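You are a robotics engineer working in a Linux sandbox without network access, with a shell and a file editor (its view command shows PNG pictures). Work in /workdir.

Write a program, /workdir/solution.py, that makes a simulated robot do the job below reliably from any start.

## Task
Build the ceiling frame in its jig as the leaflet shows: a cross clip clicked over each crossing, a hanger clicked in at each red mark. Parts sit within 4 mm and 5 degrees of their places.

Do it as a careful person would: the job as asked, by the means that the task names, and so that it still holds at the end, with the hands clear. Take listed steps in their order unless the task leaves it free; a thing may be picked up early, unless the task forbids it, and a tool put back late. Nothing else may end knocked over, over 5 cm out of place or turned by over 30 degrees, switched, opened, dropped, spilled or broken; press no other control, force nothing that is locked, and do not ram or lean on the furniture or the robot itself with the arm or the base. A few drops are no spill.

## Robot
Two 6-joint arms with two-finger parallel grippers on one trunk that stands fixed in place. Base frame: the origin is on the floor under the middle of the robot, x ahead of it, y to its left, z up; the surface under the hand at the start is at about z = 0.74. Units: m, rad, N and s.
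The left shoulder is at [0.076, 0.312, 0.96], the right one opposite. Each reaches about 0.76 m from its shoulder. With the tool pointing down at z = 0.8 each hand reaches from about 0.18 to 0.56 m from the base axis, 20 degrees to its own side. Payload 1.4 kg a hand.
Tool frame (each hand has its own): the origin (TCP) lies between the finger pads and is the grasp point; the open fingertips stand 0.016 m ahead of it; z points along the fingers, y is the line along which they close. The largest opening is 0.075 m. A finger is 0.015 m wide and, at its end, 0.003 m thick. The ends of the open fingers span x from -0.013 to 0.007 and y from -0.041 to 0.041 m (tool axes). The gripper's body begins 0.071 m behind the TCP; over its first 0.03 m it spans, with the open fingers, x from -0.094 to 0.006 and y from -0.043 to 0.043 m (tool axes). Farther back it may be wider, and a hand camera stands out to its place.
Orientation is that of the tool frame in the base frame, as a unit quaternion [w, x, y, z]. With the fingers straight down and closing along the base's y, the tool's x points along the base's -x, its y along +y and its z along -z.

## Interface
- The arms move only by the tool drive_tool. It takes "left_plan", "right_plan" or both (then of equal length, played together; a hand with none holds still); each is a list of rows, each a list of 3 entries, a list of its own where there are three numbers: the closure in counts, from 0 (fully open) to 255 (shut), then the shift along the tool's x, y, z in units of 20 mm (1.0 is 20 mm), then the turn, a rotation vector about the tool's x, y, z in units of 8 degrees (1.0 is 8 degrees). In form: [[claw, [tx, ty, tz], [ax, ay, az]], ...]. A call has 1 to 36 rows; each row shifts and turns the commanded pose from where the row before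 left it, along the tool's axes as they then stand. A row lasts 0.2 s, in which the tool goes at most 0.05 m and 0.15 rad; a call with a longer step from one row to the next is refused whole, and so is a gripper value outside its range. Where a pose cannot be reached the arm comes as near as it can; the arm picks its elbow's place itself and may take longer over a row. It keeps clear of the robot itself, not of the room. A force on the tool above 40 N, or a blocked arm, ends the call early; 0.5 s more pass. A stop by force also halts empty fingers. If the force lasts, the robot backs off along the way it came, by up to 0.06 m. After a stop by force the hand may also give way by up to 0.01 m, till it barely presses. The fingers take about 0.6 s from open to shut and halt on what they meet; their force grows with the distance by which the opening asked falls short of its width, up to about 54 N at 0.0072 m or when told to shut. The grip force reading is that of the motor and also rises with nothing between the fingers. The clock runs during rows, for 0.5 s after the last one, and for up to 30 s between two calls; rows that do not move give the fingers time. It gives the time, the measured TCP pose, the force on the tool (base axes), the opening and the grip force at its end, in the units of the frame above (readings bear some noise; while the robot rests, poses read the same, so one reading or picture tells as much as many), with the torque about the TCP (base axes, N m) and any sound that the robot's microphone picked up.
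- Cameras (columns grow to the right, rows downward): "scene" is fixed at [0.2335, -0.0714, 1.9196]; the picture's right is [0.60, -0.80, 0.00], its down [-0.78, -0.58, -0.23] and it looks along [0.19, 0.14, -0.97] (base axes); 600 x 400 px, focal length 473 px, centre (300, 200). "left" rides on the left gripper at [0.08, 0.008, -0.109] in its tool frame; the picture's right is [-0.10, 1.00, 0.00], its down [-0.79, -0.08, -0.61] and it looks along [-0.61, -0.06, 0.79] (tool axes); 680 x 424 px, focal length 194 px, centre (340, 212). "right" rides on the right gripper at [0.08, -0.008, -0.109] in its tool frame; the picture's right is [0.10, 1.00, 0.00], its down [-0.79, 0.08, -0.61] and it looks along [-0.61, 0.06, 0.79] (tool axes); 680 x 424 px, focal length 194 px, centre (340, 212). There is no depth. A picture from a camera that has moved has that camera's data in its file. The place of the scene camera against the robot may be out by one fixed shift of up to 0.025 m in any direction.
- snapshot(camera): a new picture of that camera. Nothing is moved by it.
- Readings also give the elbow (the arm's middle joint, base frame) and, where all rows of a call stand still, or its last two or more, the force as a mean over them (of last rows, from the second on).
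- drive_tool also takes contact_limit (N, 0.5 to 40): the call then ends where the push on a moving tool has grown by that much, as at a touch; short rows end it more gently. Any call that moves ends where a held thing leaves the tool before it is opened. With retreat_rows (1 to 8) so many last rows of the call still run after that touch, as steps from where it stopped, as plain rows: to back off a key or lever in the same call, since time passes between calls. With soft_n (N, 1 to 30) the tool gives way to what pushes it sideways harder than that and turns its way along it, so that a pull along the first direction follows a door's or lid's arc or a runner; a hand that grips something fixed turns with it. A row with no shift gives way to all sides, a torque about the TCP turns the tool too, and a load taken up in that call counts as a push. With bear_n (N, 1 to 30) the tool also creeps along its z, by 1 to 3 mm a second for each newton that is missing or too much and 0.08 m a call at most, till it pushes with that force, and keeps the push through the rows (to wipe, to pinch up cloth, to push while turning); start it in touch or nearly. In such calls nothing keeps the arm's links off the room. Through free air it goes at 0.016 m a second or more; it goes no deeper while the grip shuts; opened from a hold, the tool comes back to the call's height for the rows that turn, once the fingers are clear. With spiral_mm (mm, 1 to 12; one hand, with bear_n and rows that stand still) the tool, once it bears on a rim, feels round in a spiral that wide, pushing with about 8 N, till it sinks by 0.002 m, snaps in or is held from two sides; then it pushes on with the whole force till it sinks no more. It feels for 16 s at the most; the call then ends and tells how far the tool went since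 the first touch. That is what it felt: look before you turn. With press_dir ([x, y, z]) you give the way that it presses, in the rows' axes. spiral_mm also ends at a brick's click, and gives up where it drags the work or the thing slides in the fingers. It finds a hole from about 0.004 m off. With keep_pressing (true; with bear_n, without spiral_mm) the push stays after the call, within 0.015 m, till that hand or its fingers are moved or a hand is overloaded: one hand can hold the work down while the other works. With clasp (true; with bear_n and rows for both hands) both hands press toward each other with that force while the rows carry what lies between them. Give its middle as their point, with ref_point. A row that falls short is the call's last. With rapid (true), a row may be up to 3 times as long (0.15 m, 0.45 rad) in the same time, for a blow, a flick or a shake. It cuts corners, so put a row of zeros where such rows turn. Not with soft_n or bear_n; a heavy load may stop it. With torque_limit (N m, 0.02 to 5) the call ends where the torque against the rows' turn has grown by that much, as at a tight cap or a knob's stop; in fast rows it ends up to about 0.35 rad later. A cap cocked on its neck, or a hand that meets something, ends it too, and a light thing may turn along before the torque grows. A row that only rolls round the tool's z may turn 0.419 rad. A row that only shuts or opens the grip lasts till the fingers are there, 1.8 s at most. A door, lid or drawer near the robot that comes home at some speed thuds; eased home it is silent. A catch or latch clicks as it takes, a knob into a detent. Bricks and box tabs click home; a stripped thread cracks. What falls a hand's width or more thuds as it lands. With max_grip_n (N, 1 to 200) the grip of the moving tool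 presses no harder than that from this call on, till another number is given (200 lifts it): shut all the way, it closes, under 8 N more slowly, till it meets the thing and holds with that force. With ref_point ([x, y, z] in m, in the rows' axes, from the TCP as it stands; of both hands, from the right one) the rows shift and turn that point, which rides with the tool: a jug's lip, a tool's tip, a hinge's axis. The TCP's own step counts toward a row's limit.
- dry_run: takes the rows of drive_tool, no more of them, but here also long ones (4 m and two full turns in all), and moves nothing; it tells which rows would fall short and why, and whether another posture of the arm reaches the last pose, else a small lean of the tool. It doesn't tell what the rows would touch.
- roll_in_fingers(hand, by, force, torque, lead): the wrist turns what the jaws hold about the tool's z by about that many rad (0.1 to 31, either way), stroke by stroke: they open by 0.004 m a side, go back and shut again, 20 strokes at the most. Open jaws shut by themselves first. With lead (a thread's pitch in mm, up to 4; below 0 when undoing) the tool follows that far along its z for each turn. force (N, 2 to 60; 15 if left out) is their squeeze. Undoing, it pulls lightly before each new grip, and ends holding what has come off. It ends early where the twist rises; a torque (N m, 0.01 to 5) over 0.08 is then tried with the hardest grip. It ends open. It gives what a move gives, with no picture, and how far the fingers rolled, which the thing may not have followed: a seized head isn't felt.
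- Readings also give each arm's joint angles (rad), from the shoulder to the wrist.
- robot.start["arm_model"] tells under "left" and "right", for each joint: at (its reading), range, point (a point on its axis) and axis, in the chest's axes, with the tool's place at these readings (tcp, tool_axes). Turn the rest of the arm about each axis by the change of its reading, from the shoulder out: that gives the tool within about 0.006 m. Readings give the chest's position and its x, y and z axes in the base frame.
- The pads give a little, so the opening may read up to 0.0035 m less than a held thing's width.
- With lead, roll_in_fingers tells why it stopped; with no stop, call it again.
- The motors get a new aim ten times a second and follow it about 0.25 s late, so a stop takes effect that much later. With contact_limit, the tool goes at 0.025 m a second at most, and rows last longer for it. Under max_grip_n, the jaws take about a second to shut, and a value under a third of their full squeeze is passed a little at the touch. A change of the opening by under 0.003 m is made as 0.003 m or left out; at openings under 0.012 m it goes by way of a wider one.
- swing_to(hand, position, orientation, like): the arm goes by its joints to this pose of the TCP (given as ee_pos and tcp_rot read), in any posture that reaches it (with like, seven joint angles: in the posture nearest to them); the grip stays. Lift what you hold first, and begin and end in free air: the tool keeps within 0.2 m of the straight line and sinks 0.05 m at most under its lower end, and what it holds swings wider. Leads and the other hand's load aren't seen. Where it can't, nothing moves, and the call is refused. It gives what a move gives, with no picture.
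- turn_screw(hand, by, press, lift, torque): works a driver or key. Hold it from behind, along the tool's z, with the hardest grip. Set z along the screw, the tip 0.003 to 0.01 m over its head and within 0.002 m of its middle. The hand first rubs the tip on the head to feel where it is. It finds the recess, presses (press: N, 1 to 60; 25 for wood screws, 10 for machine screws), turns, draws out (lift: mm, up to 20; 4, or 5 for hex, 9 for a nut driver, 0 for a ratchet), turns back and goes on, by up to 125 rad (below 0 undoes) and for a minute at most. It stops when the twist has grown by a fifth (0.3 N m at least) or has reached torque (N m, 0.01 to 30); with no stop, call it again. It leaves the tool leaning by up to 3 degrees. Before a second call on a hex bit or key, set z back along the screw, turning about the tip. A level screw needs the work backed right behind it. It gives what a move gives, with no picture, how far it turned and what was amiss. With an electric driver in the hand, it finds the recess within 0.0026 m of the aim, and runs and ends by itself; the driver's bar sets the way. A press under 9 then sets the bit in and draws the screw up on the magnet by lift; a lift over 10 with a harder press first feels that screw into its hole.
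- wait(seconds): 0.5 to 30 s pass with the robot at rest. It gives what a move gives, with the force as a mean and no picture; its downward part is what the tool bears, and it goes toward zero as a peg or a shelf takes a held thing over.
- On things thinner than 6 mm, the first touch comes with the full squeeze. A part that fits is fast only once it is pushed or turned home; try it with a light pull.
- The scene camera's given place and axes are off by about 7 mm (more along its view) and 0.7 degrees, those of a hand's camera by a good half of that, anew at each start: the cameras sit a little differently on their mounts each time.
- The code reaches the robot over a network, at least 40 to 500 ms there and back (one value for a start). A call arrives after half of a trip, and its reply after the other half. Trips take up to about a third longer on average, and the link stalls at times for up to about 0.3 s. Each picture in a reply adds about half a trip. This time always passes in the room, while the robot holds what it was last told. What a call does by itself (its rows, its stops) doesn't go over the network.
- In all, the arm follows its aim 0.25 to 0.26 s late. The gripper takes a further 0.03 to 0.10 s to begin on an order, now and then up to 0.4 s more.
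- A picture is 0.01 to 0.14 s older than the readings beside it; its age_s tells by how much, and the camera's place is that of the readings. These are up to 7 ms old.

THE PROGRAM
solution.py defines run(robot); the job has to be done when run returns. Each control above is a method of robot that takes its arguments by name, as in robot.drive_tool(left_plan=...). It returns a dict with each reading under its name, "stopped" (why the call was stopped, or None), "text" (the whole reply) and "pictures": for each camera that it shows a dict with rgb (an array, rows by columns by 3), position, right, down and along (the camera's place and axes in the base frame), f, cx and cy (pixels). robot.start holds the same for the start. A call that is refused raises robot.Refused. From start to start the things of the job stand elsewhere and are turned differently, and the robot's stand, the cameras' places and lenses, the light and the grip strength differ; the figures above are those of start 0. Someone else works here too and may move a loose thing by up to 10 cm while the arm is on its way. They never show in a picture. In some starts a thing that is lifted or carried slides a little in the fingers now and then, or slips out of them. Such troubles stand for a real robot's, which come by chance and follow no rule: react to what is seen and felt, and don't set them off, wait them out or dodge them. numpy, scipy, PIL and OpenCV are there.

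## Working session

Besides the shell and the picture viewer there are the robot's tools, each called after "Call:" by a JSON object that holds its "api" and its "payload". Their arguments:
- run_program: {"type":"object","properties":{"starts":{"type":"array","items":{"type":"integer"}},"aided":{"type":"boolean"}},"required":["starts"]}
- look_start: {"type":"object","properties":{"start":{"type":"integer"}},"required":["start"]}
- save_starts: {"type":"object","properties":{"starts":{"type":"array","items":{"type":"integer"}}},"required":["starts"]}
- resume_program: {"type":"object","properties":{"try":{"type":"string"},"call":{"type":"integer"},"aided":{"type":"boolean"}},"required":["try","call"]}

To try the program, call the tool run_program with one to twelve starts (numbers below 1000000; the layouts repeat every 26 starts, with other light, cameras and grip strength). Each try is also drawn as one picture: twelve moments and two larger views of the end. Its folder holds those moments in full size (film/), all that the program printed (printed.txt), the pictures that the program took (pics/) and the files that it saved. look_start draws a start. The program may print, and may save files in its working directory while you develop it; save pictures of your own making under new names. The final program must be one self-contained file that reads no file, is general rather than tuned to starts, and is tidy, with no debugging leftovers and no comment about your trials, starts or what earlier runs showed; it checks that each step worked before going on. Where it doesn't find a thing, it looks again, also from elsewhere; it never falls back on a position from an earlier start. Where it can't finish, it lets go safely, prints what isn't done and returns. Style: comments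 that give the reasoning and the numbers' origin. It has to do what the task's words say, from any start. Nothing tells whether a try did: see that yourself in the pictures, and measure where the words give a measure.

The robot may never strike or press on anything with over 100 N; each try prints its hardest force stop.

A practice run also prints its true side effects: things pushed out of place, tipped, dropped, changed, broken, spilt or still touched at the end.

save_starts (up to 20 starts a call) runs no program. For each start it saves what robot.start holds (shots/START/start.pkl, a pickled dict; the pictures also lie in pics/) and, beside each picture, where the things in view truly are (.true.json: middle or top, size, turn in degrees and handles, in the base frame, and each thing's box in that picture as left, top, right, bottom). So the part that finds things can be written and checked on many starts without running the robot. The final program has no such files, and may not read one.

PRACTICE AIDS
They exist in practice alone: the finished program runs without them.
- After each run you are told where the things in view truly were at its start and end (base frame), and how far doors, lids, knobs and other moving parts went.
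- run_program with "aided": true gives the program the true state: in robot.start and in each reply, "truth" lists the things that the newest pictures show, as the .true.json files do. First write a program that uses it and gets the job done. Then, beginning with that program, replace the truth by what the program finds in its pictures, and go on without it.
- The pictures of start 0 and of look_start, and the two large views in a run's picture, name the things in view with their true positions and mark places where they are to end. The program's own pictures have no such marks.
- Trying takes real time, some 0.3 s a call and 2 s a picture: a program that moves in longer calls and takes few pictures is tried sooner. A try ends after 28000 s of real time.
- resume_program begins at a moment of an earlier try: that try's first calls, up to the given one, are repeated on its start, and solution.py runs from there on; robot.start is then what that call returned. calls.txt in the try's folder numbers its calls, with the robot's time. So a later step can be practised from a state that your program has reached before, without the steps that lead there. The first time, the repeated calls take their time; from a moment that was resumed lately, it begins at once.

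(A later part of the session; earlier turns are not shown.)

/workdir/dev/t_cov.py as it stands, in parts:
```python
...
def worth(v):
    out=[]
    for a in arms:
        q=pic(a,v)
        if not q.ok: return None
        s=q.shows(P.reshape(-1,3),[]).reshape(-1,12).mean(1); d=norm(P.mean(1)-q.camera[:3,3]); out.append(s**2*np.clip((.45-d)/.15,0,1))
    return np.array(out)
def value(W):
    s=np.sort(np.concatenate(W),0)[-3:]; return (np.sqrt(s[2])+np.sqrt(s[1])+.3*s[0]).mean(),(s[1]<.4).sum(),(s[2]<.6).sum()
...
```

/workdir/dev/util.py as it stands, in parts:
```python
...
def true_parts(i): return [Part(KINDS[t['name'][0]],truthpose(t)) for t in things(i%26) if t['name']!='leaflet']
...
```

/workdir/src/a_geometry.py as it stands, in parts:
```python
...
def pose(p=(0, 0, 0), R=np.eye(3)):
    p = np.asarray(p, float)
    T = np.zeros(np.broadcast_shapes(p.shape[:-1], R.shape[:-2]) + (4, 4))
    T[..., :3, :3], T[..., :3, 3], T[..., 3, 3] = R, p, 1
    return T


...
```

```bash
cd /workdir/dev; python - <<'E' 2>/dev/null
exec(open('t_cov.py').read().split("C={v:")[0])
names=[(i,p.kind.shape.name[:2],np.round(p.pose[:2,3],2).tolist()) for i in range(26) for p in true_parts(i)]
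for S in ([(-5,.3,.93,0,0),(-15,.46,.92,0,90),(10,.48,.92,20,0),(5,.36,.92,0,90),(30,.40,.92,0,70)],
          [(-5,.3,.93,0,0),(-15,.46,.92,0,90),(5,.48,.92,10,30),(0,.32,.92,0,90),(25,.40,.92,0,75)],
          [(0,.3,.93,0,-30),(-20,.46,.92,0,90),(0,.47,.92,0,60),(0,.32,.92,0,90),(20,.38,.92,0,90),(35,.42,.92,0,40)],
          [(20,.34,.92,0,-90),(-20,.46,.92,0,90),(0,.47,.92,0,60),(0,.32,.92,0,90),(20,.38,.92,0,90),(35,.42,.92,0,40)]):
    W=[worth(v) for v in V+S]; print([w is not None for w in W]); W=[w for w in W if w is not None]; print(value(W)); s=np.sort(np.concatenate(W),0)[-3:]
    print([(names[k],s[1:,k].round(1).tolist()) for k in np.argsort(s[2]+s[1])[:8]])
E
```

```text
old (np.float64(1.7023721806962093), np.int64(78), np.int64(54))
[True, True, True, True, True, True, True, True, True]
(np.float64(1.9226454082071056), np.int64(34), np.int64(16))
[((10, 'cl', [0.78, -0.1]), [0.0, 0.3]), ((10, 'sh', [0.45, 0.64]), [0.1, 0.2]), ((17, 'sh', [0.44, 0.67]), [0.1, 0.3]), ((18, 'sh', [0.34, 0.55]), [0.2, 0.4]), ((7, 'sh', [0.38, 0.66]), [0.0, 0.5]), ((3, 'sh', [0.32, 0.59]), [0.1, 0.5]), ((6, 'sh', [0.6, 0.62]), [0.3, 0.4]), ((21, 'sh', [0.42, 0.63]), [0.0, 0.7])]
[True, True, True, True, True, True, True, True, True]
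(np.float64(1.9504417019560012), np.int64(28), np.int64(19))
[((6, 'sh', [0.6, 0.62]), [0.0, 0.1]), ((10, 'cl', [0.78, -0.1]), [0.0, 0.3]), ((17, 'sh', [0.44, 0.67]), [0.0, 0.3]), ((7, 'sh', [0.38, 0.66]), [0.0, 0.3]), ((3, 'sh', [0.32, 0.59]), [0.1, 0.3]), ((10, 'sh', [0.45, 0.64]), [0.1, 0.4]), ((18, 'sh', [0.34, 0.55]), [0.2, 0.3]), ((2, 'sh', [0.42, 0.63]), [0.2, 0.6])]
[True, True, True, True, True, True, False, True, True, True]
(np.float64(1.9317066740262012), np.int64(37), np.int64(18))
[((10, 'cl', [0.78, -0.1]), [0.0, 0.2]), ((6, 'sh', [0.6, 0.62]), [0.1, 0.2]), ((0, 'ha', [0.68, -0.29]), [0.1, 0.4]), ((1, 'ha', [0.71, -0.42]), [0.2, 0.3]), ((6, 'cl', [0.66, 0.34]), [0.2, 0.4]), ((13, 'ha', [0.69, -0.44]), [0.3, 0.4]), ((0, 'cl', [0.73, -0.08]), [0.2, 0.4]), ((17, 'sh', [0.44, 0.67]), [0.0, 0.6])]
[True, True, True, True, True, True, False, True, True, True]
(np.float64(1.9521127207604365), np.int64(32), np.int64(16))
[((10, 'cl', [0.78, -0.1]), [0.0, 0.2]), ((6, 'sh', [0.6, 0.62]), [0.1, 0.2]), ((0, 'ha', [0.68, -0.29]), [0.1, 0.4]), ((1, 'ha', [0.71, -0.42]), [0.2, 0.3]), ((6, 'cl', [0.66, 0.34]), [0.2, 0.4]), ((13, 'ha', [0.69, -0.44]), [0.3, 0.4]), ((0, 'cl', [0.73, -0.08]), [0.2, 0.4]), ((17, 'sh', [0.44, 0.67]), [0.0, 0.6])]
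```

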